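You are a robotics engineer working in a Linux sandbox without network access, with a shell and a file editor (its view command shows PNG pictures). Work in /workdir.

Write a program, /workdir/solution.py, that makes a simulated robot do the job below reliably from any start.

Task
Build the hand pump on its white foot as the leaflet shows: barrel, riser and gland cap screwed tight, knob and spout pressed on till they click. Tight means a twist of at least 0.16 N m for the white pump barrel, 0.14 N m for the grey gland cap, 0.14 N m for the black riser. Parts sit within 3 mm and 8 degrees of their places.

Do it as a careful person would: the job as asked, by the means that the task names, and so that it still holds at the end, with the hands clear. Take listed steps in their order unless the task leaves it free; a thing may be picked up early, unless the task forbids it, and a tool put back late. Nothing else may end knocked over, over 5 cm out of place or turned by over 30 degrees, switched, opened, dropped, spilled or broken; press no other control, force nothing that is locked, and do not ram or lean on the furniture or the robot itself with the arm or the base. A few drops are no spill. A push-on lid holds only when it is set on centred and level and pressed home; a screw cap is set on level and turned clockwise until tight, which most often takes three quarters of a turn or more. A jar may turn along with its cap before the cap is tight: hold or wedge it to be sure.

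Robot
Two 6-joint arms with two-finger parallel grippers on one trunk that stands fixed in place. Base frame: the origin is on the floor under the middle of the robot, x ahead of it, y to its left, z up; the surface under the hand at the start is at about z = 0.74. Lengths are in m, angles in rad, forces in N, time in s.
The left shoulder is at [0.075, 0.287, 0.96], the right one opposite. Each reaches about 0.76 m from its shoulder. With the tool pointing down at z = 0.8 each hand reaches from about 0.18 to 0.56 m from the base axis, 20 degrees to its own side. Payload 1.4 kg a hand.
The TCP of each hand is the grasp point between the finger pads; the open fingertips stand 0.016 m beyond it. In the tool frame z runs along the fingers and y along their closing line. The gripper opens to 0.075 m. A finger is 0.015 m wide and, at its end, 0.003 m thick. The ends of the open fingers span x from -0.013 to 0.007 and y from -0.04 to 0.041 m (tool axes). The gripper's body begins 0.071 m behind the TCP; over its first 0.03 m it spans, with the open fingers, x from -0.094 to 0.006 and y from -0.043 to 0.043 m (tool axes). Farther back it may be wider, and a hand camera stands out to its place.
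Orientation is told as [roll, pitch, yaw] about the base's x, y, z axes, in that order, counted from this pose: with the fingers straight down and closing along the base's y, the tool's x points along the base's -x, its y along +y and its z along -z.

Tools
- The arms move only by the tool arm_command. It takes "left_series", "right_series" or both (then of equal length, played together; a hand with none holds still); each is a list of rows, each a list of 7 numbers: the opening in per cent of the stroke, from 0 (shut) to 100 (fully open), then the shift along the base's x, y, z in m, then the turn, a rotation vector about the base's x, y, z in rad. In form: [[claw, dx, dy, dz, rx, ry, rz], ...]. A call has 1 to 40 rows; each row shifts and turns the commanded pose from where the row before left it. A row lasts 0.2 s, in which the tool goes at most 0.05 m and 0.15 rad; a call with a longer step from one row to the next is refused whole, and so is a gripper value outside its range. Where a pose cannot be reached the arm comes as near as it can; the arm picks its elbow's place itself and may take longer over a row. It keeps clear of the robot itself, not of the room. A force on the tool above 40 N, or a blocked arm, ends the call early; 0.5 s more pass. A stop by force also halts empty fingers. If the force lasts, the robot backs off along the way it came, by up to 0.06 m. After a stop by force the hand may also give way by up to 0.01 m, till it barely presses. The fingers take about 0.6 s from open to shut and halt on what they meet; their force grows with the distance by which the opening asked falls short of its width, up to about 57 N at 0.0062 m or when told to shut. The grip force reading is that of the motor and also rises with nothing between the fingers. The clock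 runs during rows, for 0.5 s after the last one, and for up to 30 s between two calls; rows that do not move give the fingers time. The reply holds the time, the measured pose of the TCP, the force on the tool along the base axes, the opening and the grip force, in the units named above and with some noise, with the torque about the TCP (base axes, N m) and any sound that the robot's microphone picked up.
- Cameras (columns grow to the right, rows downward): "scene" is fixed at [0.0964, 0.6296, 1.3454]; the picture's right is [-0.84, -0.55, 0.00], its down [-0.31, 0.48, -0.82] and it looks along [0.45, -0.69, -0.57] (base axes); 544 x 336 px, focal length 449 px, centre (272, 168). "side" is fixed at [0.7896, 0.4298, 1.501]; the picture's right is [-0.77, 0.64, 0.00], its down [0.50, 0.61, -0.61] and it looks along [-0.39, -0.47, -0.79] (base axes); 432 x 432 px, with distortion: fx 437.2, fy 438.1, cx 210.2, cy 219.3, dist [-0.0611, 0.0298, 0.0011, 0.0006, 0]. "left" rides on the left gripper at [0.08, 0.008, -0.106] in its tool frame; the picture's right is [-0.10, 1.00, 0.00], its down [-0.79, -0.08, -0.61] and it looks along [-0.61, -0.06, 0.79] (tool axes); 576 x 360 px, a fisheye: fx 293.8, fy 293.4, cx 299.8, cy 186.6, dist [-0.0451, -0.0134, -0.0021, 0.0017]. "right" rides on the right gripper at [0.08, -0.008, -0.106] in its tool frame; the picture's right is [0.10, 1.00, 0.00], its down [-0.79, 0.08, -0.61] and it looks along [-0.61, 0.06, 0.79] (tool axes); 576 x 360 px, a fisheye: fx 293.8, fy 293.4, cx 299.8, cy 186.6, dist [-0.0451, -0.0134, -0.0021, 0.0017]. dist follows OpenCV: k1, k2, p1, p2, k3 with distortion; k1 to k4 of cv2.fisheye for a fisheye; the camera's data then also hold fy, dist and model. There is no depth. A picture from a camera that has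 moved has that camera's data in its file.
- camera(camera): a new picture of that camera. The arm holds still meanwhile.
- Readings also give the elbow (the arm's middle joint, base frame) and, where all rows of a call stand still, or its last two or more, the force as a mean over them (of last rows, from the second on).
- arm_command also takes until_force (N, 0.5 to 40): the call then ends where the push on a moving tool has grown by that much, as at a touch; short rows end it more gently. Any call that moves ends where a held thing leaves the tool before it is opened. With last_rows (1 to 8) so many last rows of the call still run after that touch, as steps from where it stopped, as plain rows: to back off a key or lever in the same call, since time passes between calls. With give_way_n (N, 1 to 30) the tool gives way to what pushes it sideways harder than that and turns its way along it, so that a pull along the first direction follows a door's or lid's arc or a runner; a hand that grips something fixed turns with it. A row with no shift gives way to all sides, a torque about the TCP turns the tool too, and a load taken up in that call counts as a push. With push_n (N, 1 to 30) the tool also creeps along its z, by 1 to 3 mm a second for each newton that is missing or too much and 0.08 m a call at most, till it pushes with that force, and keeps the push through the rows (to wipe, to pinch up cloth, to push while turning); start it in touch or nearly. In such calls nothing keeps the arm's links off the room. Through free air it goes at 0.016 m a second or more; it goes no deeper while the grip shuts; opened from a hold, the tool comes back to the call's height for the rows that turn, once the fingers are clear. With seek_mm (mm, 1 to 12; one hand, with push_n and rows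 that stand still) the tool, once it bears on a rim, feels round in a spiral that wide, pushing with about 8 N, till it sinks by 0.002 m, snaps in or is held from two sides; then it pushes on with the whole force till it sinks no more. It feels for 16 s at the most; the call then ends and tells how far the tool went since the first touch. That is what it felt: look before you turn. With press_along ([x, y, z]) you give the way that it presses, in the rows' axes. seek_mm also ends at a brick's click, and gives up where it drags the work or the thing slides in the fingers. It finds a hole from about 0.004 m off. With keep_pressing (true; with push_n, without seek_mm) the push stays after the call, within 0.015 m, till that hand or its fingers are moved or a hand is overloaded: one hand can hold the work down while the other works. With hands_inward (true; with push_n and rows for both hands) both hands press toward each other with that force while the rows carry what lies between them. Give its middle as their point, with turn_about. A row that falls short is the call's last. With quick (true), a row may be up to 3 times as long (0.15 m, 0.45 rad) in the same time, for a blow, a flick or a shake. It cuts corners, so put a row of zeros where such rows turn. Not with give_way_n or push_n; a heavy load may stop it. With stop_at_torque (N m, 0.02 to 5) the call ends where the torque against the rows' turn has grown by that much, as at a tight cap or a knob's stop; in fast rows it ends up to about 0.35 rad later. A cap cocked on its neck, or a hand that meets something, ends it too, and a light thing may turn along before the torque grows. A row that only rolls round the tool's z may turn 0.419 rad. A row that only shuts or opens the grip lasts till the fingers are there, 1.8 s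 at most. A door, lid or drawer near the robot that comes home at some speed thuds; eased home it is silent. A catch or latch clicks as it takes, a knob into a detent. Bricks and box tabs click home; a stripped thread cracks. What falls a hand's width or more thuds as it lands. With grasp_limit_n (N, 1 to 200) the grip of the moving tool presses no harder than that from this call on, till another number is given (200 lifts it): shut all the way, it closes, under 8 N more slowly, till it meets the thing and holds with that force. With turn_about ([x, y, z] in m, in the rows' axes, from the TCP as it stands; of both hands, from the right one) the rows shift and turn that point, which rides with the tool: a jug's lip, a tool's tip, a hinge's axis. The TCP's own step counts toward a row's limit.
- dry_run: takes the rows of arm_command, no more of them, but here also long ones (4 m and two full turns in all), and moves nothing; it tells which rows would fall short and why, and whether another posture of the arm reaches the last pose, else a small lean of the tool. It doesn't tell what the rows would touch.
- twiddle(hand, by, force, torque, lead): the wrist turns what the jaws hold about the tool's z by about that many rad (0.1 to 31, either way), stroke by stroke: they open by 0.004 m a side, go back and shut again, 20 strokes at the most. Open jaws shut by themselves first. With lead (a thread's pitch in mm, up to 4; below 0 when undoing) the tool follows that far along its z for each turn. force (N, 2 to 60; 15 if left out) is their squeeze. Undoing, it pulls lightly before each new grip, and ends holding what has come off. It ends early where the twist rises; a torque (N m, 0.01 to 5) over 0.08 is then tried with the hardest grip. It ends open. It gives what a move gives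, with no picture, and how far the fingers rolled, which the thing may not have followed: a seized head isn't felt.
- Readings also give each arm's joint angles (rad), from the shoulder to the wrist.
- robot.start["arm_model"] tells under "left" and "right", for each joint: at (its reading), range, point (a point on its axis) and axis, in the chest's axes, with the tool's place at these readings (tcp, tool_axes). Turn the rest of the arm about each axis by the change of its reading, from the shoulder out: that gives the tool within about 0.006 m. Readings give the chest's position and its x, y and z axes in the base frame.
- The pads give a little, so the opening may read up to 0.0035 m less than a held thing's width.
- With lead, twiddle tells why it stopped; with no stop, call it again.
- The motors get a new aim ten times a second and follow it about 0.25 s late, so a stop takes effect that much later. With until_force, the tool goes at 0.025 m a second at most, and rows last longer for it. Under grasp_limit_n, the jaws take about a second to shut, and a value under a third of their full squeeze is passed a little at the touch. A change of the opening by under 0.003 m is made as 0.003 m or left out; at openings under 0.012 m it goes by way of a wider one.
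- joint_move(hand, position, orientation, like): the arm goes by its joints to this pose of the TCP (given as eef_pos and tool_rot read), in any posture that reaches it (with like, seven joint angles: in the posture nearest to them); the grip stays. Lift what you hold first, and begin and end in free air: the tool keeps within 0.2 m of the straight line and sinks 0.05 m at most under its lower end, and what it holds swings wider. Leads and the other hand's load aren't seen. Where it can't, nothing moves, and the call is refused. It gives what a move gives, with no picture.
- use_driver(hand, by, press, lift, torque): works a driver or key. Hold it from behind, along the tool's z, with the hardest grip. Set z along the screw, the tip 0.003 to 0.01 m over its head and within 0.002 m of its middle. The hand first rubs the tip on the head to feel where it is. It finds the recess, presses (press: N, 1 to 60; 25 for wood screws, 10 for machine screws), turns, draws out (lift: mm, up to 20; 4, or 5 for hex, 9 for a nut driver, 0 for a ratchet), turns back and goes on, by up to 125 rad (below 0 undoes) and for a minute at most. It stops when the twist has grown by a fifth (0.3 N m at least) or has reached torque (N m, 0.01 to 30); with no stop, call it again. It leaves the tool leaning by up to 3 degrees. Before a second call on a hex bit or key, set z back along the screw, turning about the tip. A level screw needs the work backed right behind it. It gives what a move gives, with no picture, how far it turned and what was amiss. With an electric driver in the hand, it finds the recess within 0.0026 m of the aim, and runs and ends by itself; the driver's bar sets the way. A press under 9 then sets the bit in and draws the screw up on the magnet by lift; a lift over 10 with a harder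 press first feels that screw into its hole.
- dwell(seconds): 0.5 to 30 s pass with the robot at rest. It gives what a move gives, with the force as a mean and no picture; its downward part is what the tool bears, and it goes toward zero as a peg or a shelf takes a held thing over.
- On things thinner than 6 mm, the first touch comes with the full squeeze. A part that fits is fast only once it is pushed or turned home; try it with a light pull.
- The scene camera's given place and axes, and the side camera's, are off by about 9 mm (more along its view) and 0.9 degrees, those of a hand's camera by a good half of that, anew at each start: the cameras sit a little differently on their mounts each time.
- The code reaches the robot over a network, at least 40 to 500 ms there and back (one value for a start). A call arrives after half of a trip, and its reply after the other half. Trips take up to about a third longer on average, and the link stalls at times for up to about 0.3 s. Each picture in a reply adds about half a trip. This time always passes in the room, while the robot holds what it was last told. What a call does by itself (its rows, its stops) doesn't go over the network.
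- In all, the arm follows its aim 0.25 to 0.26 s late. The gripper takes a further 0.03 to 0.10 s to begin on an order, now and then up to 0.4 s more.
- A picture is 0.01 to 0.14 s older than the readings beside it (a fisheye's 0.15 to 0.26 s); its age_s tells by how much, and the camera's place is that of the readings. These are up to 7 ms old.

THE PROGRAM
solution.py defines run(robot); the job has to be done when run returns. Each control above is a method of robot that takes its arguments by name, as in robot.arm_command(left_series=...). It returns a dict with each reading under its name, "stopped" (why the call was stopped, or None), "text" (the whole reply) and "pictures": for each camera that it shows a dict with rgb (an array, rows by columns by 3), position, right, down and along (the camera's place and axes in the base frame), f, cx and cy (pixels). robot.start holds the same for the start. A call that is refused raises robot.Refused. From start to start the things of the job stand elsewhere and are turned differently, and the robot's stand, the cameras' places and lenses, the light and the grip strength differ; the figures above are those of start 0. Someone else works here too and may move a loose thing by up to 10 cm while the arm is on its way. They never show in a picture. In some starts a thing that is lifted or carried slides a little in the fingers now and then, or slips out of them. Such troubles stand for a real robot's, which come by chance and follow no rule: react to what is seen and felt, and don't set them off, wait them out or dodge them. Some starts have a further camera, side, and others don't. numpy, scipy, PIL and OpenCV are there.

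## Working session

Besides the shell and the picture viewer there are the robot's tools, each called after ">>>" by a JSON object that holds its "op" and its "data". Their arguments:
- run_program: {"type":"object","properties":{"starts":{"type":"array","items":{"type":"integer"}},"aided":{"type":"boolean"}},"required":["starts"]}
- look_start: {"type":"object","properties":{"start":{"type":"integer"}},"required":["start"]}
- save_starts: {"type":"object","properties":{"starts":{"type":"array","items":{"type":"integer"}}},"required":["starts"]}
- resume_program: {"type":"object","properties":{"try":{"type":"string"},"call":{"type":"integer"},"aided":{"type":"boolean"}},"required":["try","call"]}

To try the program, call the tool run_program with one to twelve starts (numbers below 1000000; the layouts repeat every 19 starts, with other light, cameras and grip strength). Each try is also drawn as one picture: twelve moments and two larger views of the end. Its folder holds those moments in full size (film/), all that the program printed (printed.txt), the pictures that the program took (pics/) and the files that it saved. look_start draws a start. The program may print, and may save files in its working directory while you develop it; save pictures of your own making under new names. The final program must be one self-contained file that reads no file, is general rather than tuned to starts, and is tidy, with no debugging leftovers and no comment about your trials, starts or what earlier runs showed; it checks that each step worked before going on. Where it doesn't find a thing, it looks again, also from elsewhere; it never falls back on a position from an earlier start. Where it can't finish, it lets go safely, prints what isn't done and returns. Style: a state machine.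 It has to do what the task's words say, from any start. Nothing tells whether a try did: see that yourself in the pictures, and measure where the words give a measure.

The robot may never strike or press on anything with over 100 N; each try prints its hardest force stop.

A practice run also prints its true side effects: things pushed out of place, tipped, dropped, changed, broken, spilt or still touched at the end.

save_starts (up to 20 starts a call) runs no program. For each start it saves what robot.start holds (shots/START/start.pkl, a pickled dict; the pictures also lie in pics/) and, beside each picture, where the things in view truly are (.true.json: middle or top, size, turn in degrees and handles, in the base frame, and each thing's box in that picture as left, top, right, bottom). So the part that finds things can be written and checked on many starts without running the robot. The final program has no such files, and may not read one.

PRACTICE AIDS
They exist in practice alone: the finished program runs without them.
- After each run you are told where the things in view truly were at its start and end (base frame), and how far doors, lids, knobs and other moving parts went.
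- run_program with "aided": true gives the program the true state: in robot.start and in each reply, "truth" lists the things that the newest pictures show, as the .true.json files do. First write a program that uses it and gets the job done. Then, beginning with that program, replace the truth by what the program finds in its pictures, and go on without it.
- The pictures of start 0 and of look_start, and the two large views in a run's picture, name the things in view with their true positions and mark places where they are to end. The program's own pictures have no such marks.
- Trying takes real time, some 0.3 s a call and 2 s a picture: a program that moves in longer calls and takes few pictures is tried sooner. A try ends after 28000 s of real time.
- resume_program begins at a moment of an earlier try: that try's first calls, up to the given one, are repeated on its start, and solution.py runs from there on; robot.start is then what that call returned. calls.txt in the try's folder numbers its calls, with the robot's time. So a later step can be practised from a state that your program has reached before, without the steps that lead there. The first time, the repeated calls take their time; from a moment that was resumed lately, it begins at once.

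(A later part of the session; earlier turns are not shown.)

>>> {"op": "run_program", "data": {"starts": [0], "aided": true}}

```text
start 0: the program ran to its end; ended at 25 s after 26 calls; force stops 0; side effects: none; picture: runs/002_start0/film.png
truly, at the start (base frame, m): green strainer middle [0.4, 0.004, 0.751], turned -174.0 degrees; red inlet valve middle [0.641, -0.006, 0.751], turned 86.0 degrees; yellow outlet valve middle [0.353, -0.081, 0.751], turned 117.0 degrees; pump plunger middle [0.505, 0.302, 0.782], turned 104.0 degrees; white pump barrel middle [0.611, 0.179, 0.764], turned 178.0 degrees; black riser middle [0.603, 0.107, 0.757], turned 15.0 degrees; grey gland cap middle [0.37, 0.091, 0.749], turned 141.0 degrees; blue pump knob middle [0.383, 0.243, 0.753], turned 179.0 degrees; swivel spout middle [0.399, -0.29, 0.748], turned 17.0 degrees; black dust cap middle [0.405, -0.365, 0.75], turned -90.0 degrees; round charger middle [0.485, -0.37, 0.757], turned -90.0 degrees; red blade fuse middle [0.385, -0.447, 0.754], turned -90.0 degrees; battery voltmeter middle [0.56, -0.37, 0.754], turned -90.0 degrees; blue blade fuse middle [0.385, -0.495, 0.754], turned -90.0 degrees
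truly, at the end (base frame, m): green strainer middle [0.4, 0.004, 0.751], turned -174.0 degrees; red inlet valve middle [0.641, -0.006, 0.751], turned 86.0 degrees; yellow outlet valve middle [0.353, -0.081, 0.751], turned 117.0 degrees; pump plunger middle [0.505, 0.302, 0.782], turned 104.0 degrees; white pump barrel middle [0.611, 0.179, 0.764], turned 178.0 degrees; black riser middle [0.603, 0.107, 0.757], turned 15.0 degrees; grey gland cap middle [0.37, 0.091, 0.749], turned 141.0 degrees; blue pump knob middle [0.383, 0.243, 0.753], turned 179.0 degrees; swivel spout middle [0.399, -0.29, 0.748], turned 17.0 degrees; black dust cap middle [0.405, -0.365, 0.75], turned -90.0 degrees; round charger middle [0.485, -0.37, 0.757], turned -90.0 degrees; battery voltmeter middle [0.56, -0.37, 0.754], turned -90.0 degrees; red blade fuse middle [0.385, -0.447, 0.754], turned -90.0 degrees; blue blade fuse middle [0.385, -0.495, 0.754], turned -90.0 degrees; orange blade fuse middle [0.385, -0.543, 0.754], turned -90.0 degrees; leaflet middle [0.791, 0.027, 0.873], turned -92.0 degrees
nts allow a turn about the tool's z of: [0.349, -1.222]
chest position: [0.0001, 0.0001, 0.9602]
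chest axes: [[1.0, 0.0, 0.0], [0.0, 1.0, 0.0], [0.0, 0.0, 1.0]]
[{'name': 'green strainer', 'centre': [0.4, 0.004, 0.751], 'size': [0.03, 0.03, 0.022], 'yaw': -174.0, 'tilt': 0, 'foot_top_z': [0.74, 0.762]}, {'name': 'red inlet valve', 'centre': [0.641, -0.006, 0.751], 'size': [0.025, 0.025, 0.023], 'yaw': 86.0, 'tilt': 0, 'foot_top_z': [0.74, 0.763]}, {'name': 'yellow outlet valve', 'centre': [0.353, -0.081, 0.751], 'size': [0.016, 0.016, 0.023], 'yaw': 117.0, 'tilt': 0, 'foot_top_z': [0.74, 0.763]}, {'name': 'pump plunger', 'centre': [0.505, 0.302, 0.782], 'size': [0.034, 0.034, 0.085], 'yaw': 104.0, 'tilt': 0, 'foot_top_z': [0.74, 0.825]}, {'name': 'white pump barrel', 'centre': [0.611, 0.179, 0.764], 'size': [0.05, 0.05, 0.085], 'yaw': 178.0, 'tilt': 93, 'foot_top_z': [0.737, 0.791]}, {'name': 'black riser', 'centre': [0.603, 0.107, 0.757], 'size': [0.034, 0.034, 0.052], 'yaw': 15.0, 'tilt': 90, 'foot_top_z': [0.74, 0.774]}, {'name': 'grey gland cap', 'centre': [0.37, 0.091, 0.749], 'size': [0.054, 0.054, 0.018], 'yaw': 141.0, 'tilt': 0, 'foot_top_z': [0.74, 0.758]}, {'name': 'blue pump knob', 'centre': [0.383, 0.243, 0.753], 'size': [0.036, 0.036, 0.026], 'yaw': 179.0, 'tilt': 0, 'foot_top_z': [0.74, 0.766]}, {'name': 'swivel spout', 'centre': [0.399, -0.29, 0.748], 'size': [0.019, 0.061, 0.096], 'yaw': 17.0, 'tilt': 93, 'foot_top_z': [0.736, 0.761]}, {'name': 'black dust cap', 'centre': [0.405, -0.365, 0.75], 'size': [0.044, 0.044, 0.021], 'yaw': -90.0, 'tilt': 0, 'foot_top_z': [0.74, 0.761]}, {'name': 'round charger', 'centre': [0.485, -0.37, 0.757], 'size': [0.037, 0.037, 0.035], 'yaw': -90.0, 'tilt': 0, 'foot_top_z': [0.74, 0.775]}, {'name': 'battery voltmeter', 'centre': [0.56, -0.37, 0.754], 'size': [0.049, 0.03, 0.028], 'yaw': -90.0, 'tilt': 0, 'foot_top_z':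 [0.74, 0.768]}, {'name': 'red blade fuse', 'centre': [0.385, -0.447, 0.754], 'size': [0.019, 0.006, 0.019], 'yaw': -90.0, 'tilt': 0, 'foot_top_z': [0.744, 0.763]}, {'name': 'blue blade fuse', 'centre': [0.385, -0.495, 0.754], 'size': [0.019, 0.006, 0.019], 'yaw': -90.0, 'tilt': 0, 'foot_top_z': [0.744, 0.763]}, {'name': 'orange blade fuse', 'centre': [0.385, -0.543, 0.754], 'size': [0.019, 0.006, 0.019], 'yaw': -90.0, 'tilt': 0, 'foot_top_z': [0.744, 0.763]}, {'name': 'leaflet', 'centre': [0.791, 0.027, 0.873], 'size': [0.42, 0.193, 0.265], 'yaw': -92.0, 'tilt': 0, 'foot_top_z': [0.74, 1.005]}]
```

```bash
cd /workdir; ls runs/002_start0 runs/002_start0/*/; cut -c1-700 runs/002_start0/printed.txt; cat runs/002_start0/calls.txt | cut -c1-200 | head -30
```

```text
runs/002_start0:
calls.txt
film
film.png
pics
printed.txt
solution.py

runs/002_start0/film/:
00_0s.png
01_5s.png
02_5s.png
03_11s.png
04_11s.png
05_16s.png
06_16s.png
07_22s.png
08_22s.png
09_25s.png
10_25s.png
11_25s.png

runs/002_start0/pics/:
000_left.json
000_left.png
000_right.json
000_right.png
000_scene.json
000_scene.png
000_side.json
000_side.png
003_left.json
003_left.png
006_left.json
006_left.png
008_left.json
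008_left.png
010_left.json
010_left.png
012_left.json
012_left.png
015_left.json
015_left.png
017_left.json
017_left.png
020_left.json
020_left.png
028_right.json
028_right.png
029_left.json
029_left.png
030_scene.json
030_scene.png
/workdir/runs/002_start0 ['Refused', 'start']
[{'name': 'green strainer', 'centre': [0.4, 0.004, 0.751], 'size': [0.03, 0.03, 0.022], 'yaw': -174.0, 'tilt': 0, 'foot_top_z': [0.74, 0.762]}, {'name': 'red inlet valve', 'centre': [0.641, -0.006, 0.751], 'size': [0.025, 0.025, 0.023], 'yaw': 86.0, 'tilt': 0, 'foot_top_z': [0.74, 0.763]}, {'name': 'yellow outlet valve', 'centre': [0.353, -0.081, 0.751], 'size': [0.016, 0.016, 0.023], 'yaw': 117.0, 'tilt': 0, 'foot_top_z': [0.74, 0.763]}, {'name': 'pump plunger', 'centre': [0.505, 0.302, 0.782], 'size': [0.034, 0.034, 0.085], 'yaw': 104.0, 'tilt': 0, 'foot_top_z': [0.74, 0.825]}, {'name': 'white pump barrel', 'centre': [0.611, 0.179, 0.764], 'size': [0.05, 0.05, 0.085], 'yaw': 178.0, 'tilt':
right go [0.3, -0.3, 0.98] err [ 0.005   0.0026 -0.0029] [ 0.007  0.002 -0.015] None [] 0.35
time: 2.0
left_eef_pos: [0.2594, 0.0832, 1.0242]
left_tool_rot: [-0.01, -0.002, -0.012]
left_force: [0.4, -0.3, -0.1]
left_mean force: [0.0, -0.02, 0.09]
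left_torque: [-0.02, 0.04, -0.02]
left_gripper_width: 0.0749
left_finger_force: 0.1
left_joint angles: [0.724, 0.215, 0.0, 1.41, 1.508, 1.564, 0.714]
left_elbow: [0.117, 0.2491, 1.218]
right_eef_pos: [0.305, -0.2974, 0.9771]
right_tool_rot: [0.007, 0.002, -0.015]
right_force: [1.7, 0.5, 0.9]
right_mean force: [2.2, -0.2, 0.92]
right_torque: [0.03, -0.01, -0.02]
right_gripper_width: 0.0749
right_finger_force: 0.1
right_joint angles: [0.002, 0.066, 0.0, 1.77, 1.309, 1.564, 0.019]
right_elbow: [0.097, -0.3001, 1.223]
right joints allow a turn about the tool's z of: [2.094, -2.094]
chest position: [0.0001, 0.0001, 0.9602]
chest axes: [[1.0, 0.0, 0.0], [0.0, 1.0, 0.0], [0.0, 0.0, 1.0]]
dict_keys(['stopped', 'text', 'time', 'left_eef_pos', 'left_tool_rot', 'left_force', 'left_mean force', 'left_torque', 'left_gripper_width', 'left_finger_force', 'left_joint angles', 'left_elbow', 'right_eef_pos', 'right_tool_rot', 'right_force', 'right_mean force', 'right_torque', 'right_gripper_width', 'right_finger_force', 'right_joint angles', 'right_elbow', "right joints allow a turn about the tool's z of", 'chest position', 'chest axes', 'truth', 'pictures'])
left go [0.55, 0.1, 1.0] err [-0.1118 -0.0092  0.0113] [-0.028  0.095  0.001] None [] 0.32
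taken
dict_keys(['stopped', 'text', 'taken', 'truth', 'pictures'])
left go [0.66, 0.12, 0.98] err [-0.1354 -0.0188  0.0164] [-0.047  0.118 -0.003] None [] 0.24
left go [0.66, 0.0, 0.98] err [-0.1351  0.0982  0.0187] [-0.05   0.107 -0.007] None [] 0.19
left go [0.62, 0.02, 0.88] err [-0.1493  0.101   0.0017] [-0.008  0.196 -0.004] None [] 0.3
left go [0.62, 0.12, 0.89] err [-0.15    0.1007  0.0043] [0.001 0.19  0.013] None [] 0.3
left go [0.5, 0.09, 0.85] err [-0.1397  0.1007  0.018 ] [-0.011  0.119 -0.008] None [] 0.33
left go [0.5, 0.09, 0.81] err [-0.1463  0.1023  0.0177] [-0.002  0.151 -0.007] None [] 0.24
left go [0.49, 0.01, 0.81] err [-0.1475  0.1026  0.0154] [-0.011  0.141 -0.013] None [] 0.31
left go [0.49, 0.01, 0.81] err [-0.1475  0.1025  0.0154] [-0.011  0.142 -0.011] None [] 0.22
left go [0.49, 0.01, 0.81] err [-0.1474  0.1025  0.0154] [-0.011  0.142 -0.011] None [] 0.21
left go [0.49, 0.01, 0.81] err [-0.1473  0.1024  0.0154] [-0.011  0.142 -0.011] None [] 0.2
left hand would fall short: row 1 (row 1: joint 4 at its end (1 is at the shoulder); short by 0.073 m and 0.0 rad; no clear posture reaches the last pose from here; it does with the tool turned by [0.0, -0.524, 0.0] rad about the base axes)
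{'stopped': None, 'text': 'left hand would fall short: row 1 (row 1: joint 4 at its end (1 is at the shoulder); short by 0.073 m and 0.0 rad; no clear posture reaches the last pose from here; it does with the tool turned by [0.0, -0.524, 0.0] rad about the base axes)', 'left hand would fall short': 'row 1 (row 1: joint 4 at its end (1 is at the shoulder); short by 0.073 m and 0.0 rad; no clear posture reaches the last pose from here; it does with the tool turned by [0.0, -0.524, 0.0] rad about the base axes)', 'truth': [{'name': 'green strainer', 'centre': [0.4, 0.004, 0.751], 'size': [0.03, 0.03, 0.022], 'yaw': -174.0, 'tilt': 0, 'foot_top_z': [0.74, 0.762]}, {'name': 'red inlet valve', 'ce
left go [0.4, 0.1, 0.9] err [-0.1423  0.0951  0.0095] [-0.02   0.15   0.005] None [] 0.33
right go [0.4, -0.12, 0.85] err [-0.0107 -0.0271  0.0182] [-0.085 -0.082 -0.18 ] None [] 0.54
time: 24.5
left_eef_pos: [0.2575, 0.1953, 0.9095]
left_tool_rot: [-0.02, 0.15, 0.004]
left_force: [1.5, -1.2, 0.6]
left_torque: [-0.03, -0.01, 0.04]
left_gripper_width: 0.0749
left_finger_force: 0.2
left_joint angles: [0.363, 0.134, 0.0, 2.004, 1.138, 1.499, 0.365]
left_elbow: [0.1119, 0.2799, 1.2219]
right_eef_pos: [0.3893, -0.1471, 0.8682]
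right_tool_rot: [0.489, 0.04, 1.018]
right_force: [-2.5, -1.2, -0.1]
right_torque: [-0.04, -0.01, 0.01]
right_gripper_width: 0.0749
right_finger_force: 0.0
right_joint angles: [0.351, 0.894, 0.0, 1.089, 1.506, 1.216, -0.721]
right_elbow: [0.2719, -0.2221, 1.1259]
right hand out of reach, approached as far as the arm can: row 10 (row 10: joint 4 at its end (1 is at the shoulder); short by 0.012 m and 0.07 rad)
right joints allow a turn about the tool's z of: [0.349, -1.222]
chest position: [0.0001, 0.0001, 0.9602]
chest axes: [[1.0, 0.0, 0.0], [0.0, 1.0, 0.0], [0.0, 0.0, 1.0]]
[{'name': 'green strainer', 'centre': [0.4, 0.004, 0.751], 'size': [0.03, 0.03, 0.022], 'yaw': -174.0, 'tilt': 0, 'foot_top_z': [0.74, 0.762]}, {'name': 'red inlet valve', 'centre': [0.641, -0.006, 0.751], 'size': [0.025, 0.025, 0.023], 'yaw': 86.0, 'tilt': 0, 'foot_top_z': [0.74, 0.763]}, {'name': 'yellow outlet valve', 'centre': [0.353, -0.081, 0.751], 'size': [0.016, 0.016, 0.023], 'yaw': 117.0, 'tilt': 0, 'foot_top_z': [0.74, 0.763]}, {'name': 'pump plunger', 'centre': [0.505, 0.302, 0.782], 'size': [0.034, 0.034, 0.085], 'yaw': 104.0, 'tilt': 0, 'foot_top_z': [0.74, 0.825]}, {'name': 'white pump barrel', 'centre': [0.611, 0.179, 0.764], 'size': [0.05, 0.05, 0.085], 'yaw': 178.0, 'tilt':
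1 2.0 s arm_command
2 3.9 s arm_command
3 4.0 s camera
4 5.3 s arm_command
5 5.5 s camera
6 6.4 s arm_command
7 6.6 s camera
8 8.3 s arm_command
9 8.5 s camera
10 10.2 s arm_command
11 10.6 s camera
12 12.5 s arm_command
13 12.6 s camera
14 14.0 s arm_command
15 14.1 s camera
16 15.9 s arm_command
17 16.0 s camera
18 17.3 s arm_command
19 18.6 s arm_command
20 19.8 s arm_command
21 20.0 s dry_run
22 21.9 s arm_command
23 24.5 s arm_command
24 24.7 s camera
25 24.9 s camera
26 25.1 s camera
```

View /workdir/runs/002_start0/film.png

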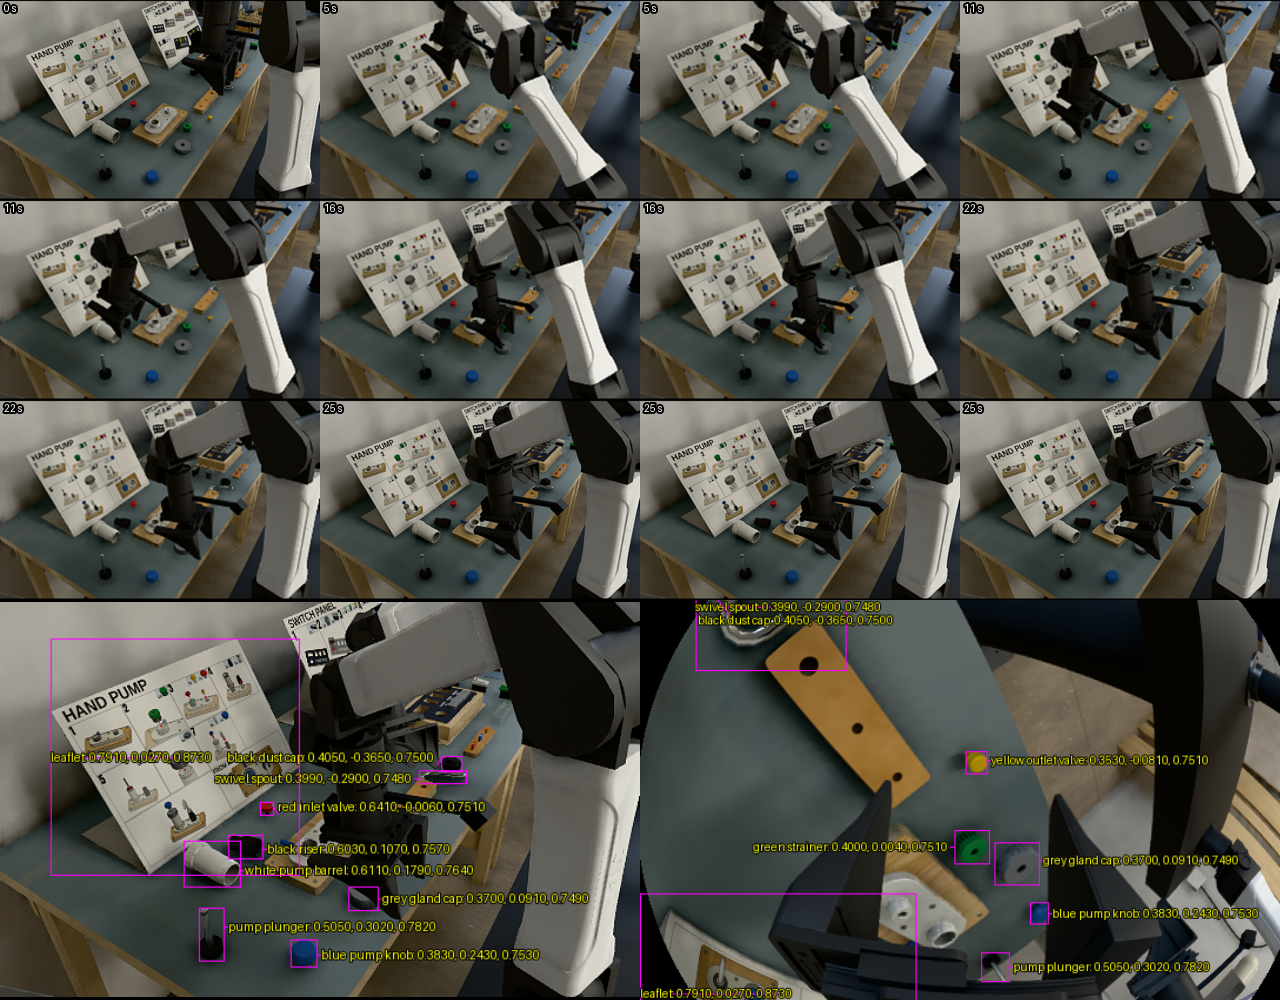

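```bash
cd /workdir; cat > kin0.py <<'E'
import pickle,numpy as np
from scipy.spatial.transform import Rotation as Rot
np.set_printoptions(precision=4,suppress=True)
for s in [0,1,2,7]:
  d=pickle.load(open(f'shots/{s}/start.pkl','rb'))
  print(s,d['chest position'],list(d['pictures']))
  for h in('left','right'):
    m=d['arm_model'][h]
    # bring to the zero pose [0,0,0,pi/2,0,pi/2,0]
    z=np.array([0,0,0,np.pi/2,0,np.pi/2,0]); dq=z-np.array(m['at'])
    R=np.eye(3);t=np.zeros(3);out=[]
    for i in range(7):
        a=np.array(m['axis'][i]);p=np.array(m['point'][i])
        out.append((R@p+t,R@a))
        if i==2: continue
        Ri=Rot.from_rotvec(a/np.linalg.norm(a)*dq[i]).as_matrix()
        t=R@(p-Ri@p)+t; R=R@Ri
    if s<2:
      for o in out: print('   ',*o)
    print(h,R@m['tcp']+t,(R@np.array(m['tool_axes']).T).T.ravel())
  for c,p in d['pictures'].items(): print('  ',c,p['rgb'].shape,p['f'],p.get('fy'),p['cx'],p['cy'],p.get('dist'),p.get('model'),p['position'])
for s in range(19):
  d=pickle.load(open(f'shots/{s}/start.pkl','rb'))
  o=[]
  for h in('left','right'):
    p=d['pictures'][h]; R=Rot.from_euler('xyz',d[h+'_tool_rot']).as_matrix()@np.diag([-1,1,-1])
    o.append((R.T@(p['position']-d[h+'_eef_pos']),R.T@p['along']))
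  p=d['pictures']['left']
  print(s,p['rgb'].shape,p['f'],p['cx'],p['cy'],p.get('model'),*o[0],*o[1],d['left_eef_pos'],d['right_eef_pos'],len(d['pictures']))
E
python3 kin0.py
```

```text
0 [0.0001, 0.0001, 0.9602] ['scene', 'right', 'left', 'side']
    [ 0.06    0.3    -0.0409] [ 0.  0. -1.]
    [0.08 0.3  0.  ] [-0.  1.  0.]
    [0.08 0.3  0.  ] [0. 0. 0.]
    [0.08  0.3   0.264] [-0.  1. -0.]
    [0.325 0.3   0.324] [-0.  1. -0.]
    [0.399  0.3001 0.3635] [0.0001 0.     1.    ]
    [0.4343 0.3    0.324 ] [-1.     -0.0001  0.0001]
left [0.5653 0.3    0.28  ] [-0.0001  0.     -1.     -0.0001  1.      0.      1.      0.0001 -0.0001]
    [ 0.06   -0.3    -0.0409] [0. 0. 1.]
    [ 0.08 -0.3   0.  ] [0. 1. 0.]
    [ 0.08 -0.3   0.  ] [0. 0. 0.]
    [ 0.08  -0.3    0.264] [0. 1. 0.]
    [ 0.325 -0.3    0.324] [0. 1. 0.]
    [ 0.399  -0.3     0.3634] [-0.0001  0.     -1.    ]
    [ 0.4343 -0.3     0.324 ] [ 1.     -0.     -0.0001]
right [ 0.5653 -0.3     0.2799] [-0.0001 -0.     -1.      0.0001  1.     -0.0001  1.     -0.     -0.0001]
   scene (336, 544, 3) 449.4 None 272.0 168.0 None None [0.0964 0.6296 1.3454]
   right (360, 576, 3) 293.8 293.4 299.8 186.6 [-0.0451 -0.0134 -0.0021  0.0017] fisheye [ 0.2286 -0.1355  1.0764]
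   left (360, 576, 3) 293.8 293.4 299.8 186.6 [-0.0451 -0.0134 -0.0021  0.0017] fisheye [0.1798 0.0939 1.1305]
   side (432, 432, 3) 437.2 438.1 210.2 219.3 [-0.0611  0.0298  0.0011  0.0006  0.    ] radial [0.7896 0.4298 1.501 ]
1 [-0.0001, 0.0001, 0.96] ['scene', 'right', 'left', 'side']
    [ 0.06    0.3    -0.0409] [ 0.  0. -1.]
    [0.08   0.2999 0.    ] [0.0001 1.     0.    ]
    [0.08   0.2999 0.    ] [0. 0. 0.]
    [0.08   0.2999 0.264 ] [0.0001 1.     0.    ]
    [0.325 0.3   0.324] [0.0001 1.     0.    ]
    [0.399  0.3    0.3635] [-0.  0.  1.]
    [0.4343 0.3    0.324 ] [-1.      0.0002 -0.    ]
left [0.5653 0.3    0.28  ] [-0.     -0.0001 -1.      0.0001  1.     -0.0001  1.     -0.0002  0.    ]
    [ 0.06   -0.3    -0.0409] [0. 0. 1.]
    [ 0.08 -0.3  -0.  ] [0. 1. 0.]
    [ 0.08 -0.3  -0.  ] [0. 0. 0.]
    [ 0.0799 -0.3     0.264 ] [ 0.  1. -0.]
    [ 0.325  -0.2999  0.324 ] [ 0.  1. -0.]
    [ 0.399  -0.3     0.3635] [ 0.0002  0.0001 -1.    ]
    [ 0.4343 -0.3001  0.324 ] [ 1.     -0.0001  0.0002]
right [ 0.5653 -0.3     0.28  ] [ 0.0002  0.0001 -1.      0.      1.      0.0001  1.     -0.0001  0.0002]
   scene (336, 544, 3) 461.6 None 272.0 168.0 None None [ 0.2808 -0.5902  1.5733]
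   right (360, 576, 3) 293.8 293.4 299.8 186.6 [-0.0451 -0.0134 -0.0021  0.0017] fisheye [ 0.2241 -0.3949  1.0726]
   left (360, 576, 3) 293.8 293.4 299.8 186.6 [-0.0451 -0.0134 -0.0021  0.0017] fisheye [0.2238 0.3075 1.0756]
   side (432, 432, 3) 547.9 549.0 210.2 219.3 [-0.0611  0.0298  0.0011  0.0006  0.    ] radial [-0.2952 -0.8465  2.1024]
2 [0.0002, 0.0001, 0.96] ['scene', 'right', 'left', 'side']
left [0.5653 0.3    0.2801] [ 0.0001 -0.     -1.0001 -0.0001  1.     -0.      1.      0.      0.0001]
right [ 0.5652 -0.3     0.28  ] [-0.      0.0001 -1.      0.0001  1.      0.0001  1.     -0.     -0.0001]
   scene (336, 544, 3) 453.9 None 272.0 168.0 None None [0.5403 0.5208 1.6809]
   right (360, 576, 3) 293.8 293.4 299.8 186.6 [-0.0451 -0.0134 -0.0021  0.0017] fisheye [ 0.2614 -0.205   1.0753]
   left (360, 576, 3) 293.8 293.4 299.8 186.6 [-0.0451 -0.0134 -0.0021  0.0017] fisheye [0.2102 0.422  1.0772]
   side (432, 432, 3) 547.9 549.0 210.2 219.3 [-0.0611  0.0298  0.0011  0.0006  0.    ] radial [-0.5625 -0.566   1.6085]
7 [-0.0, 0.0, 0.96] ['scene', 'right', 'left', 'side']
left [0.5654 0.3    0.28  ] [-0.0001  0.0001 -1.     -0.0001  1.      0.0001  1.      0.0001 -0.    ]
right [ 0.5654 -0.3     0.2801] [-0.0001  0.0001 -1.      0.0001  1.      0.      1.     -0.0001 -0.0001]
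   scene (336, 544, 3) 392.4 None 272.0 168.0 None None [ 0.66   -0.5659  1.4314]
   right (360, 576, 3) 293.8 293.4 299.8 186.6 [-0.0451 -0.0134 -0.0021  0.0017] fisheye [ 0.2179 -0.1608  1.0755]
   left (360, 576, 3) 293.8 293.4 299.8 186.6 [-0.0451 -0.0134 -0.0021  0.0017] fisheye [0.1951 0.4507 1.094 ]
   side (432, 432, 3) 537.2 538.2 210.2 219.3 [-0.0611  0.0298  0.0011  0.0006  0.    ] radial [ 0.0192 -0.8297  1.6372]
0 (360, 576, 3) 293.8 299.8 186.6 fisheye [ 0.0797  0.0086 -0.1064] [-0.6102 -0.0582  0.79  ] [ 0.0789 -0.0069 -0.1054] [-0.6099  0.0613  0.7901] [0.2594, 0.0833, 1.0242] [0.3069, -0.1256, 0.9708] 4
1 (360, 576, 3) 293.8 299.8 186.6 fisheye [ 0.0798  0.0072 -0.1066] [-0.6108 -0.0598  0.7895] [ 0.0805 -0.0084 -0.1055] [-0.6111  0.0596  0.7894] [0.3036, 0.2992, 0.9691] [0.3023, -0.3887, 0.9652] 4
2 (360, 576, 3) 293.8 299.8 186.6 fisheye [ 0.08    0.0075 -0.1065] [-0.6081 -0.0602  0.7916] [ 0.0808 -0.0078 -0.1054] [-0.6083  0.0608  0.7914] [0.2875, 0.416, 0.9686] [0.3419, -0.195, 0.9698] 4
3 (360, 576, 3) 293.8 299.8 186.6 fisheye [ 0.0789  0.0082 -0.1066] [-0.6085 -0.0586  0.7915] [ 0.0787 -0.0077 -0.1053] [-0.6097  0.0617  0.7903] [0.3322, 0.2136, 0.9697] [0.2793, -0.4326, 0.9648] 4
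4 (360, 576, 3) 293.8 299.8 186.6 fisheye [ 0.0792  0.0083 -0.1065] [-0.6084 -0.0592  0.7914] [ 0.0784 -0.0076 -0.1058] [-0.6092  0.0611  0.7906] [0.2809, 0.4385, 1.0175] [0.2437, -0.485, 0.9677] 4
5 (360, 576, 3) 293.8 299.8 186.6 fisheye [ 0.0792  0.0086 -0.1069] [-0.6087 -0.0583  0.7912] [ 0.0789 -0.0068 -0.1051] [-0.609   0.0615  0.7909] [0.3047, 0.1376, 0.9925] [0.253, -0.0969, 1.026] 4
6 (360, 576, 3) 293.8 299.8 186.6 fisheye [ 0.0789  0.008  -0.1067] [-0.6107 -0.0589  0.7897] [ 0.0787 -0.0078 -0.1057] [-0.61    0.0601  0.7901] [0.3289, 0.2197, 0.969] [0.2752, -0.4398, 0.9652] 4
7 (360, 576, 3) 293.8 299.8 186.6 fisheye [ 0.0796  0.0069 -0.1063] [-0.6095 -0.061   0.7904] [ 0.0801 -0.0087 -0.1055] [-0.6092  0.0591  0.7908] [0.2735, 0.446, 0.9867] [0.2976, -0.1497, 0.9699] 4
8 (360, 576, 3) 293.8 299.8 186.6 fisheye [ 0.0796  0.0089 -0.1064] [-0.6112 -0.0585  0.7893] [ 0.0788 -0.0069 -0.1052] [-0.6095  0.0603  0.7905] [0.3009, 0.3909, 0.9679] [0.2975, -0.2608, 1.0083] 4
9 (360, 576, 3) 293.8 299.8 186.6 fisheye [ 0.0787  0.008  -0.1067] [-0.6082 -0.0576  0.7917] [ 0.0782 -0.0084 -0.1053] [-0.6085  0.0605  0.7912] [0.3307, 0.2139, 0.9697] [0.3187, -0.0882, 0.9703] 4
10 (360, 576, 3) 293.8 299.8 186.6 fisheye [ 0.079   0.008  -0.1067] [-0.6079 -0.0595  0.7918] [ 0.0787 -0.0083 -0.1057] [-0.6075  0.0599  0.7919] [0.2671, 0.0598, 0.9718] [0.3348, -0.2077, 0.9696] 4
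11 (360, 576, 3) 293.8 299.8 186.6 fisheye [ 0.0798  0.0085 -0.1064] [-0.6095 -0.0598  0.7905] [ 0.0796 -0.0068 -0.1058] [-0.6093  0.0609  0.7906] [0.2999, 0.1495, 0.9693] [0.2694, -0.0707, 1.0133] 4
12 (360, 576, 3) 293.8 299.8 186.6 fisheye [ 0.0805  0.0072 -0.107 ] [-0.6084 -0.0612  0.7913] [ 0.0811 -0.0081 -0.1053] [-0.6094  0.0594  0.7906] [0.2742, 0.286, 0.969] [0.2684, -0.038, 0.9703] 4
13 (360, 576, 3) 293.8 299.8 186.6 fisheye [ 0.0794  0.0082 -0.1065] [-0.6102 -0.0596  0.79  ] [ 0.0787 -0.0075 -0.1055] [-0.609   0.0606  0.7908] [0.2637, 0.0619, 0.9723] [0.3108, -0.2429, 0.97] 4
14 (360, 576, 3) 293.8 299.8 186.6 fisheye [ 0.0789  0.0076 -0.1066] [-0.6104 -0.0594  0.7898] [ 0.0792 -0.009  -0.1055] [-0.6104  0.0598  0.7899] [0.2836, 0.1801, 1.0239] [0.2782, -0.435, 0.9659] 4
15 (360, 576, 3) 293.8 299.8 186.6 fisheye [ 0.0796  0.0084 -0.1068] [-0.6086 -0.0591  0.7912] [ 0.0795 -0.007  -0.1054] [-0.6095  0.06    0.7905] [0.2946, 0.2655, 0.9689] [0.271, -0.007, 0.9705] 4
16 (360, 576, 3) 293.8 299.8 186.6 fisheye [ 0.0802  0.0084 -0.1068] [-0.6083 -0.0626  0.7912] [ 0.0803 -0.007  -0.1054] [-0.6093  0.059   0.7907] [0.34, 0.2032, 0.97] [0.3194, -0.0963, 0.9697] 4
17 (360, 576, 3) 293.8 299.8 186.6 fisheye [ 0.0803  0.0083 -0.1066] [-0.6082 -0.0611  0.7914] [ 0.08   -0.0065 -0.1055] [-0.607   0.0588  0.7926] [0.2704, 0.4558, 0.9662] [0.2987, -0.1465, 1.0109] 4
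18 (360, 576, 3) 293.8 299.8 186.6 fisheye [ 0.0804  0.0074 -0.1065] [-0.6105 -0.0601  0.7898] [ 0.0809 -0.0075 -0.1053] [-0.6097  0.0596  0.7903] [0.3616, 0.2728, 0.97] [0.2966, -0.4007, 0.9652] 4
```

```bash
mkdir -p /workdir/dev; cd /workdir; cat > dev/base.py <<'E'
import numpy as np, time, os, pickle, cv2, json
from scipy.spatial.transform import Rotation as Rot
np.set_printoptions(precision=4,suppress=True,linewidth=160)
R0=np.diag([-1.,1,-1])
SIDE={'left':1,'right':-1}
def rv(w): return Rot.from_rotvec(w).as_matrix()
def lg(R): return Rot.from_matrix(R).as_rotvec()
def Rx(a): c,s=np.cos(a),np.sin(a); return np.array([[1,0,0],[0,c,-s],[0,s,c]])
def Ry(a): c,s=np.cos(a),np.sin(a); return np.array([[c,0,s],[0,1,0],[-s,0,c]])
def Rz(a): c,s=np.cos(a),np.sin(a); return np.array([[c,-s,0],[s,c,0],[0,0,1]])
def rpy(r,p,y): return Rz(y)@Ry(p)@Rx(r)@R0
def T_(R,p): T=np.eye(4);T[:3,:3]=R;T[:3,3]=p;return T
def inv(T): return T_(T[:3,:3].T,-T[:3,:3].T@T[:3,3])
TOOL0=np.array([[0,0,1.],[0,1,0],[-1,0,0]])
LO=np.array([-2.583,-1.536,0.035,-1.536,0.035,-2.059]);HI=np.array([3.019,2.059,3.054,1.536,3.107,2.059])
L1=0.264;L2=np.hypot(.245,.06);A2=np.arctan2(.06,.245);L3=0.074;OFF=np.array([0.044,0,0.1663])
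def fk(h,q):
    s=SIDE[h];B=Rz(-s*q[0]);a=q[1];b=q[1]+q[2]-A2;c=q[1]+q[2]+q[3]
    W=np.array([.06,.3*s,.96])+B@np.array([.02+L1*np.sin(a)+L2*np.sin(b)+L3*np.sin(c),0,L1*np.cos(a)+L2*np.cos(b)+L3*np.cos(c)])
    R=B@Ry(c-np.pi/2)@Rz(s*(q[4]-np.pi/2))@Rx(-s*q[5])@TOOL0
    return T_(R,W+R@OFF)
def ik(h,T):
    s=SIDE[h];R=T[:3,:3];W=T[:3,3]-R@OFF-np.array([.06,.3*s,.96]);psi=np.arctan2(W[1],W[0])
    M=Rz(-psi)@R@TOOL0.T
    yaw=np.arcsin(np.clip(M[1,0],-1,1));pit=np.arctan2(-M[2,0],M[0,0]);roll=np.arctan2(-M[1,2],M[1,1])
    if pit<-np.pi/2: pit+=2*np.pi
    c=pit+np.pi/2
    r=np.hypot(W[0],W[1])-.02-L3*np.sin(c);z=W[2]-L3*np.cos(c);d=np.hypot(r,z)
    k=(d*d-L1*L1-L2*L2)/(2*L1*L2)
    if abs(k)>1: return None
    e=np.arccos(k);a=np.arctan2(r,z)-np.arctan2(L2*np.sin(e),L1+L2*np.cos(e))
    return np.array([-s*psi,a,e+A2,c-a-e-A2,np.pi/2+s*yaw,-s*roll])
def margin(q): return -1 if q is None else min((q-LO).min(),(HI-q).min())
def tilt(p,head,t,roll=0): return T_(Rz(head)@Ry(-t)@R0@Rz(roll),p)
def pose(r,h): return T_(rpy(*r[h+'_tool_rot']),r[h+'_eef_pos'])
def campose(p):
    R=np.array([p['right'],p['down'],p['along']]).T;u,_,v=np.linalg.svd(R);return T_(u@v,p['position'])
def proj(p,X,T=None):
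    T=campose(p) if T is None else T
    c=(np.asarray(X,float)-T[:3,3])@T[:3,:3]
    fy=p.get('fy',p['f'])
    if p.get('model')=='fisheye':
        r=np.hypot(c[...,0],c[...,1])+1e-12;t=np.arctan2(r,c[...,2]);k=p['dist'];t2=t*t
        d=t*(1+t2*(k[0]+t2*(k[1]+t2*(k[2]+t2*k[3]))))/r;x=c[...,0]*d;y=c[...,1]*d
    else:
        x=c[...,0]/c[...,2];y=c[...,1]/c[...,2]
        if 'dist' in p:
            k=p['dist'];r2=x*x+y*y;d=1+r2*(k[0]+r2*(k[1]+r2*k[4]))
            x,y=x*d+2*k[2]*x*y+k[3]*(r2+2*x*x),y*d+k[2]*(r2+2*y*y)+2*k[3]*x*y
    return np.stack([p['f']*x+p['cx'],fy*y+p['cy']],-1)
def rays(p,uv):
    uv=np.asarray(uv,float);x=(uv[...,0]-p['cx'])/p['f'];y=(uv[...,1]-p['cy'])/p.get('fy',p['f'])
    if p.get('model')=='fisheye':
        d=np.hypot(x,y)+1e-12;t=d.copy();k=p['dist']
        for _ in range(12): t2=t*t;t=d/(1+t2*(k[0]+t2*(k[1]+t2*(k[2]+t2*k[3]))))
        return np.stack([x/d*np.sin(t),y/d*np.sin(t),np.cos(t)],-1)
    v=np.stack([x,y,np.ones_like(x)],-1);return v/np.linalg.norm(v,axis=-1,keepdims=True)
def loadpic(f):
    p=json.load(open(f[:-4]+'.json'));p['rgb']=cv2.imread(f)[...,::-1].copy();return p
class Arms:
    def __init__(s,robot):
        s.robot=robot;s.r=robot.start;s.cmd={h:pose(s.r,h) for h in SIDE};s.claw={h:100 for h in SIDE};s.log=[]
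    def rows(s,h,Ts,claw=None,hold=0,**kw):
        if claw is not None: s.claw[h]=claw
        rows=[];C=s.cmd[h]
        for T in Ts:
            rows.append([float(x) for x in [s.claw[h],*(T[:3,3]-C[:3,3]),*lg(T[:3,:3]@C[:3,:3].T)]]);C=T
        rows+=[[s.claw[h],0,0,0,0,0,0]]*hold
        while rows:
            s.r=s.robot.arm_command(**{h+'_series':rows[:40]},**kw);rows=rows[40:]
        s.cmd[h]=C
        if s.r['stopped'] or 'reach' in s.r['text']: print('STOP',s.r['stopped'],[l for l in s.r['text'].split('\n') if 'reach' in l])
        s.log.append((h,C,{k:v for k,v in s.r.items() if k not in('pictures','text')}))
        return s.r
    def go(s,h,T,claw=None,hold=0,**kw):
        q0=ik(h,s.cmd[h]);q1=ik(h,T)
        assert margin(q1)>0,(T,q1)
        n=1
        while True:
            Ts=[fk(h,q0+(q1-q0)*i/n) for i in range(n+1)]
            if all(np.linalg.norm(a[:3,3]-b[:3,3])<.04 and np.linalg.norm(lg(a[:3,:3]@b[:3,:3].T))<.13 for a,b in zip(Ts,Ts[1:])): break
            n+=1
        return s.rows(h,Ts[1:],claw,hold,**kw)
    def pic(s,c):
        r=s.robot.camera(camera=c);p=r['pictures'][c];s.log.append(('pic',c,p,{k:v for k,v in s.r.items() if k not in('pictures','text')},r.get('truth')));return p
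E
cat > t1.py <<'E'
import sys;sys.path.insert(0,'dev')
from base import *
for s in [0,5]:
  d=pickle.load(open(f'shots/{s}/start.pkl','rb'))
  for h in SIDE:
    q=np.delete(d['arm_model'][h]['at'],2);print(fk(h,q)[:3,3]-d[h+'_eef_pos'],ik(h,pose(d,h))-q)
for z in [0.755,0.79,0.83,0.87,0.9,0.93,0.96]:
    o=[]
    for t in [0,10,20,30,45,60,90]:
        rs=[r for r in np.arange(.1,.85,.005) if margin(ik('left',tilt([.06+r,.3,z],0,np.radians(t))))>0.04]
        o.append(f'{t}:{min(rs):.2f}-{max(rs):.3f}')
    print(z,*o)
ims=[]
xs,ys=np.meshgrid(np.arange(0.85,0.25,-.002),np.arange(.45,-.45,-.002),indexing='ij')
for s in range(19):
    d=pickle.load(open(f'shots/{s}/start.pkl','rb'));p=d['pictures']['scene']
    uv=proj(p,np.stack([xs,ys,xs*0+.76],-1)).astype(np.float32)
    im=cv2.remap(p['rgb'][...,::-1],uv[...,0],uv[...,1],1)
    for x in [.4,.5,.6,.7]: cv2.line(im,(0,int((.85-x)/.002)),(450,int((.85-x)/.002)),(0,255,255),1)
    for y in [-.2,-.1,0,.1,.2]: cv2.line(im,(int((.45-y)/.002),0),(int((.45-y)/.002),300),(0,255,255) if y else (0,0,255),1)
    cv2.putText(im,str(s),(5,25),0,1,(0,255,0),2);ims.append(im[:300,:450])
ims.append(ims[0]*0)
cv2.imwrite('v/a.png',np.vstack([np.hstack(ims[i*4:i*4+4]) for i in range(5)]))
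E
python3 t1.py
```

```text
[-0.0002  0.0002 -0.0001] [-0.0002  0.0019 -0.0026  0.0013 -0.0006 -0.0005]
[ 0.      0.0003 -0.    ] [-0.0009 -0.0002  0.0003  0.0006 -0.0003 -0.0005]
[ 0.0001  0.0001 -0.    ] [ 0.0004 -0.0013  0.0013 -0.0014 -0.0003  0.0001]
[-0.0002  0.     -0.0001] [ 0.0002  0.0007 -0.0012  0.0008  0.0013  0.0009]
0.755 0:0.10-0.490 10:0.11-0.530 20:0.15-0.575 30:0.20-0.615 45:0.26-0.675 60:0.33-0.720 90:0.60-0.750
0.79 0:0.10-0.485 10:0.10-0.525 20:0.13-0.570 30:0.18-0.610 45:0.25-0.670 60:0.31-0.720 90:0.58-0.760
0.83 0:0.10-0.475 10:0.10-0.520 20:0.10-0.565 30:0.10-0.605 45:0.23-0.670 60:0.30-0.720 90:0.56-0.765
0.87 0:0.10-0.465 10:0.10-0.510 20:0.10-0.550 30:0.10-0.595 45:0.14-0.660 60:0.28-0.715 90:0.52-0.770
0.9 0:0.10-0.445 10:0.10-0.500 20:0.10-0.540 30:0.10-0.585 45:0.12-0.655 60:0.19-0.710 90:0.48-0.775
0.93 0:0.10-0.425 10:0.10-0.485 20:0.10-0.530 30:0.10-0.575 45:0.10-0.645 60:0.18-0.705 90:0.42-0.775
0.96 0:0.10-0.395 10:0.10-0.465 20:0.10-0.515 30:0.10-0.560 45:0.10-0.630 60:0.16-0.695 90:0.35-0.770
```

View /workdir/v/a.png

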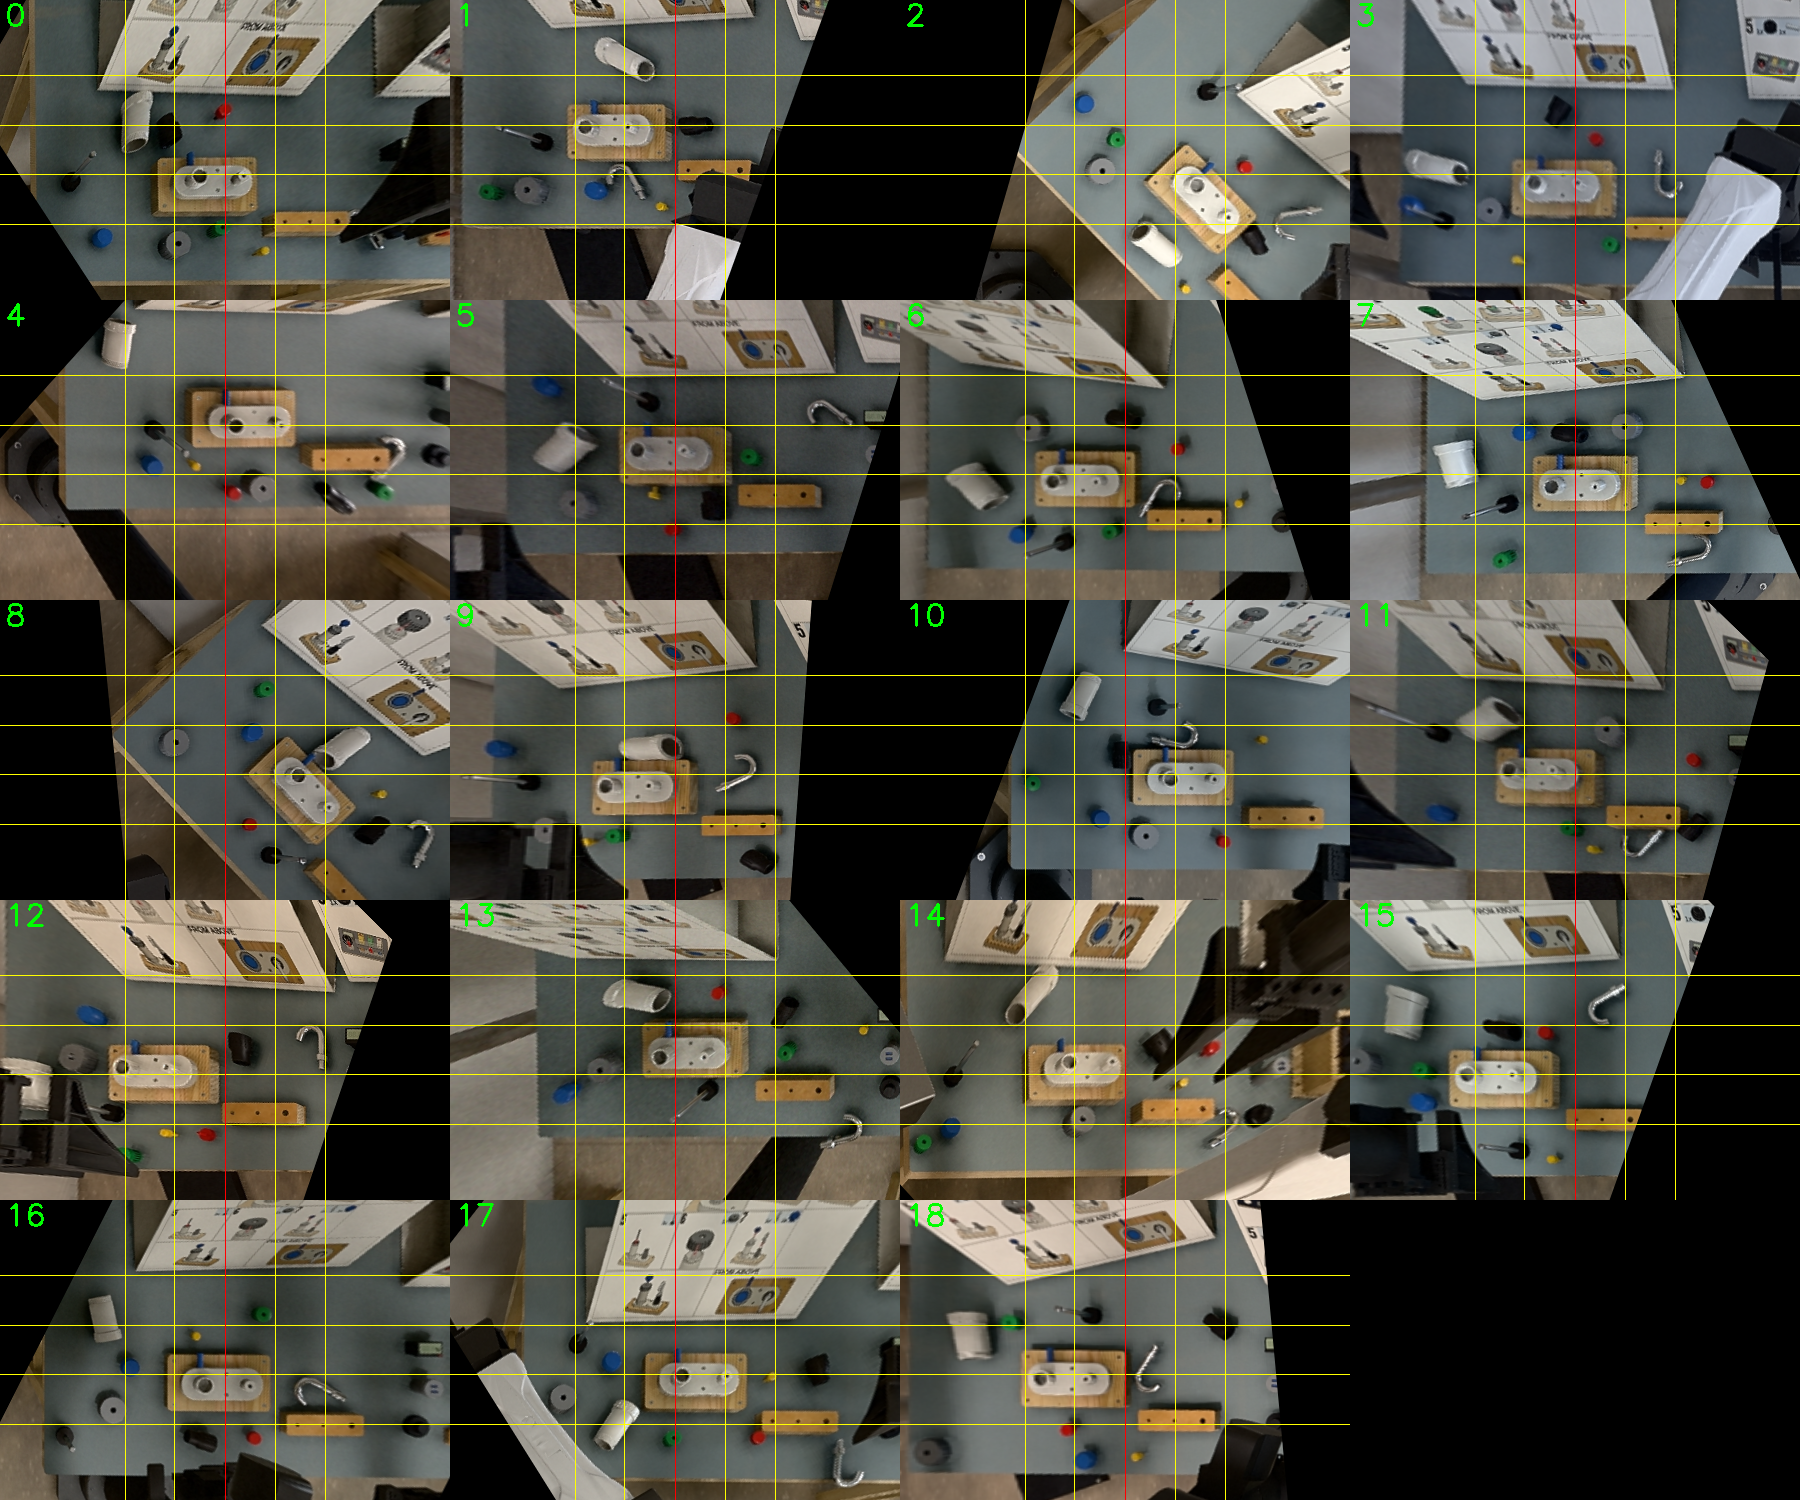

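```bash
cd /workdir; cat > solution.py <<'E'
import sys;sys.path.insert(0,'/workdir/dev')
from base import *
D=np.radians
def run(robot):
    A=Arms(robot)
    def at(h,p,t,dh=0,roll=0,**k):
        head=np.arctan2(p[1]-.3*SIDE[h],p[0]-.06)+D(dh)
        T=tilt(p,head,D(t),D(roll))
        if margin(ik(h,T))<=0: print('unreach',h,p,t,dh);return
        A.go(h,T,hold=1,**k);return A.pic(h)
    A.go('right',tilt([.3,-.33,.97],0,0))
    at('left',[.55,.2,.97],40)
    at('left',[.70,.15,.92],62,12)
    at('left',[.70,.02,.92],62,20)
    at('left',[.68,.14,.86],55,12)
    at('left',[.68,.02,.85],62,20)
    at('left',[.5,.1,.93],20)
    at('left',[.46,.06,.86],5)
    at('left',[.46,.05,.82],5)
    at('left',[.48,.03,.81],25)
    at('left',[.46,.06,.81],40)
    at('left',[.46,.06,.90],40)
    at('left',[.40,.3,.93],20)
    # gripper seen from the other hand
    A.go('left',tilt([.42,.12,.90],0,0));
    for p,hd,t in [([.42,-.10,.93],70,50),([.42,-.04,.92],70,60)]:
        T=tilt(p,D(hd),D(t)); print(ik('right',T))
        if margin(ik('right',T))>0: A.go('right',T,hold=1);A.pic('right')
    A.go('left',tilt([.42,.12,.90],D(-90),0),hold=1);A.pic('right')
    A.go('left',tilt([.40,.12,.90],D(70),0),hold=1);A.pic('right')
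    A.go('left',tilt([.42,.12,.90],D(-90),0),claw=0,hold=4);A.pic('right');A.pic('left')
    A.go('right',tilt([.35,-.3,.93],0,0),hold=1)
    # friction
    T=tilt([.55,.1,.88],D(-20),D(35));A.go('left',T,claw=100,hold=2)
    q=ik('left',T)
    for j in range(6):
        for d in [.01,.01,.01,.01,-.005,-.005,-.005,-.005,-.005,-.005,-.01,-.01,.01]:
            q[j]+=d*(1 if j<3 else 2);r=A.rows('left',[fk('left',q)],hold=1)
            print(j,round(q[j],3),ik('left',pose(r,'left'))-q,r['left_force'],r['left_torque'])
    pickle.dump(A.log,open('log.pkl','wb'))
E
```

```text
(no output)
```

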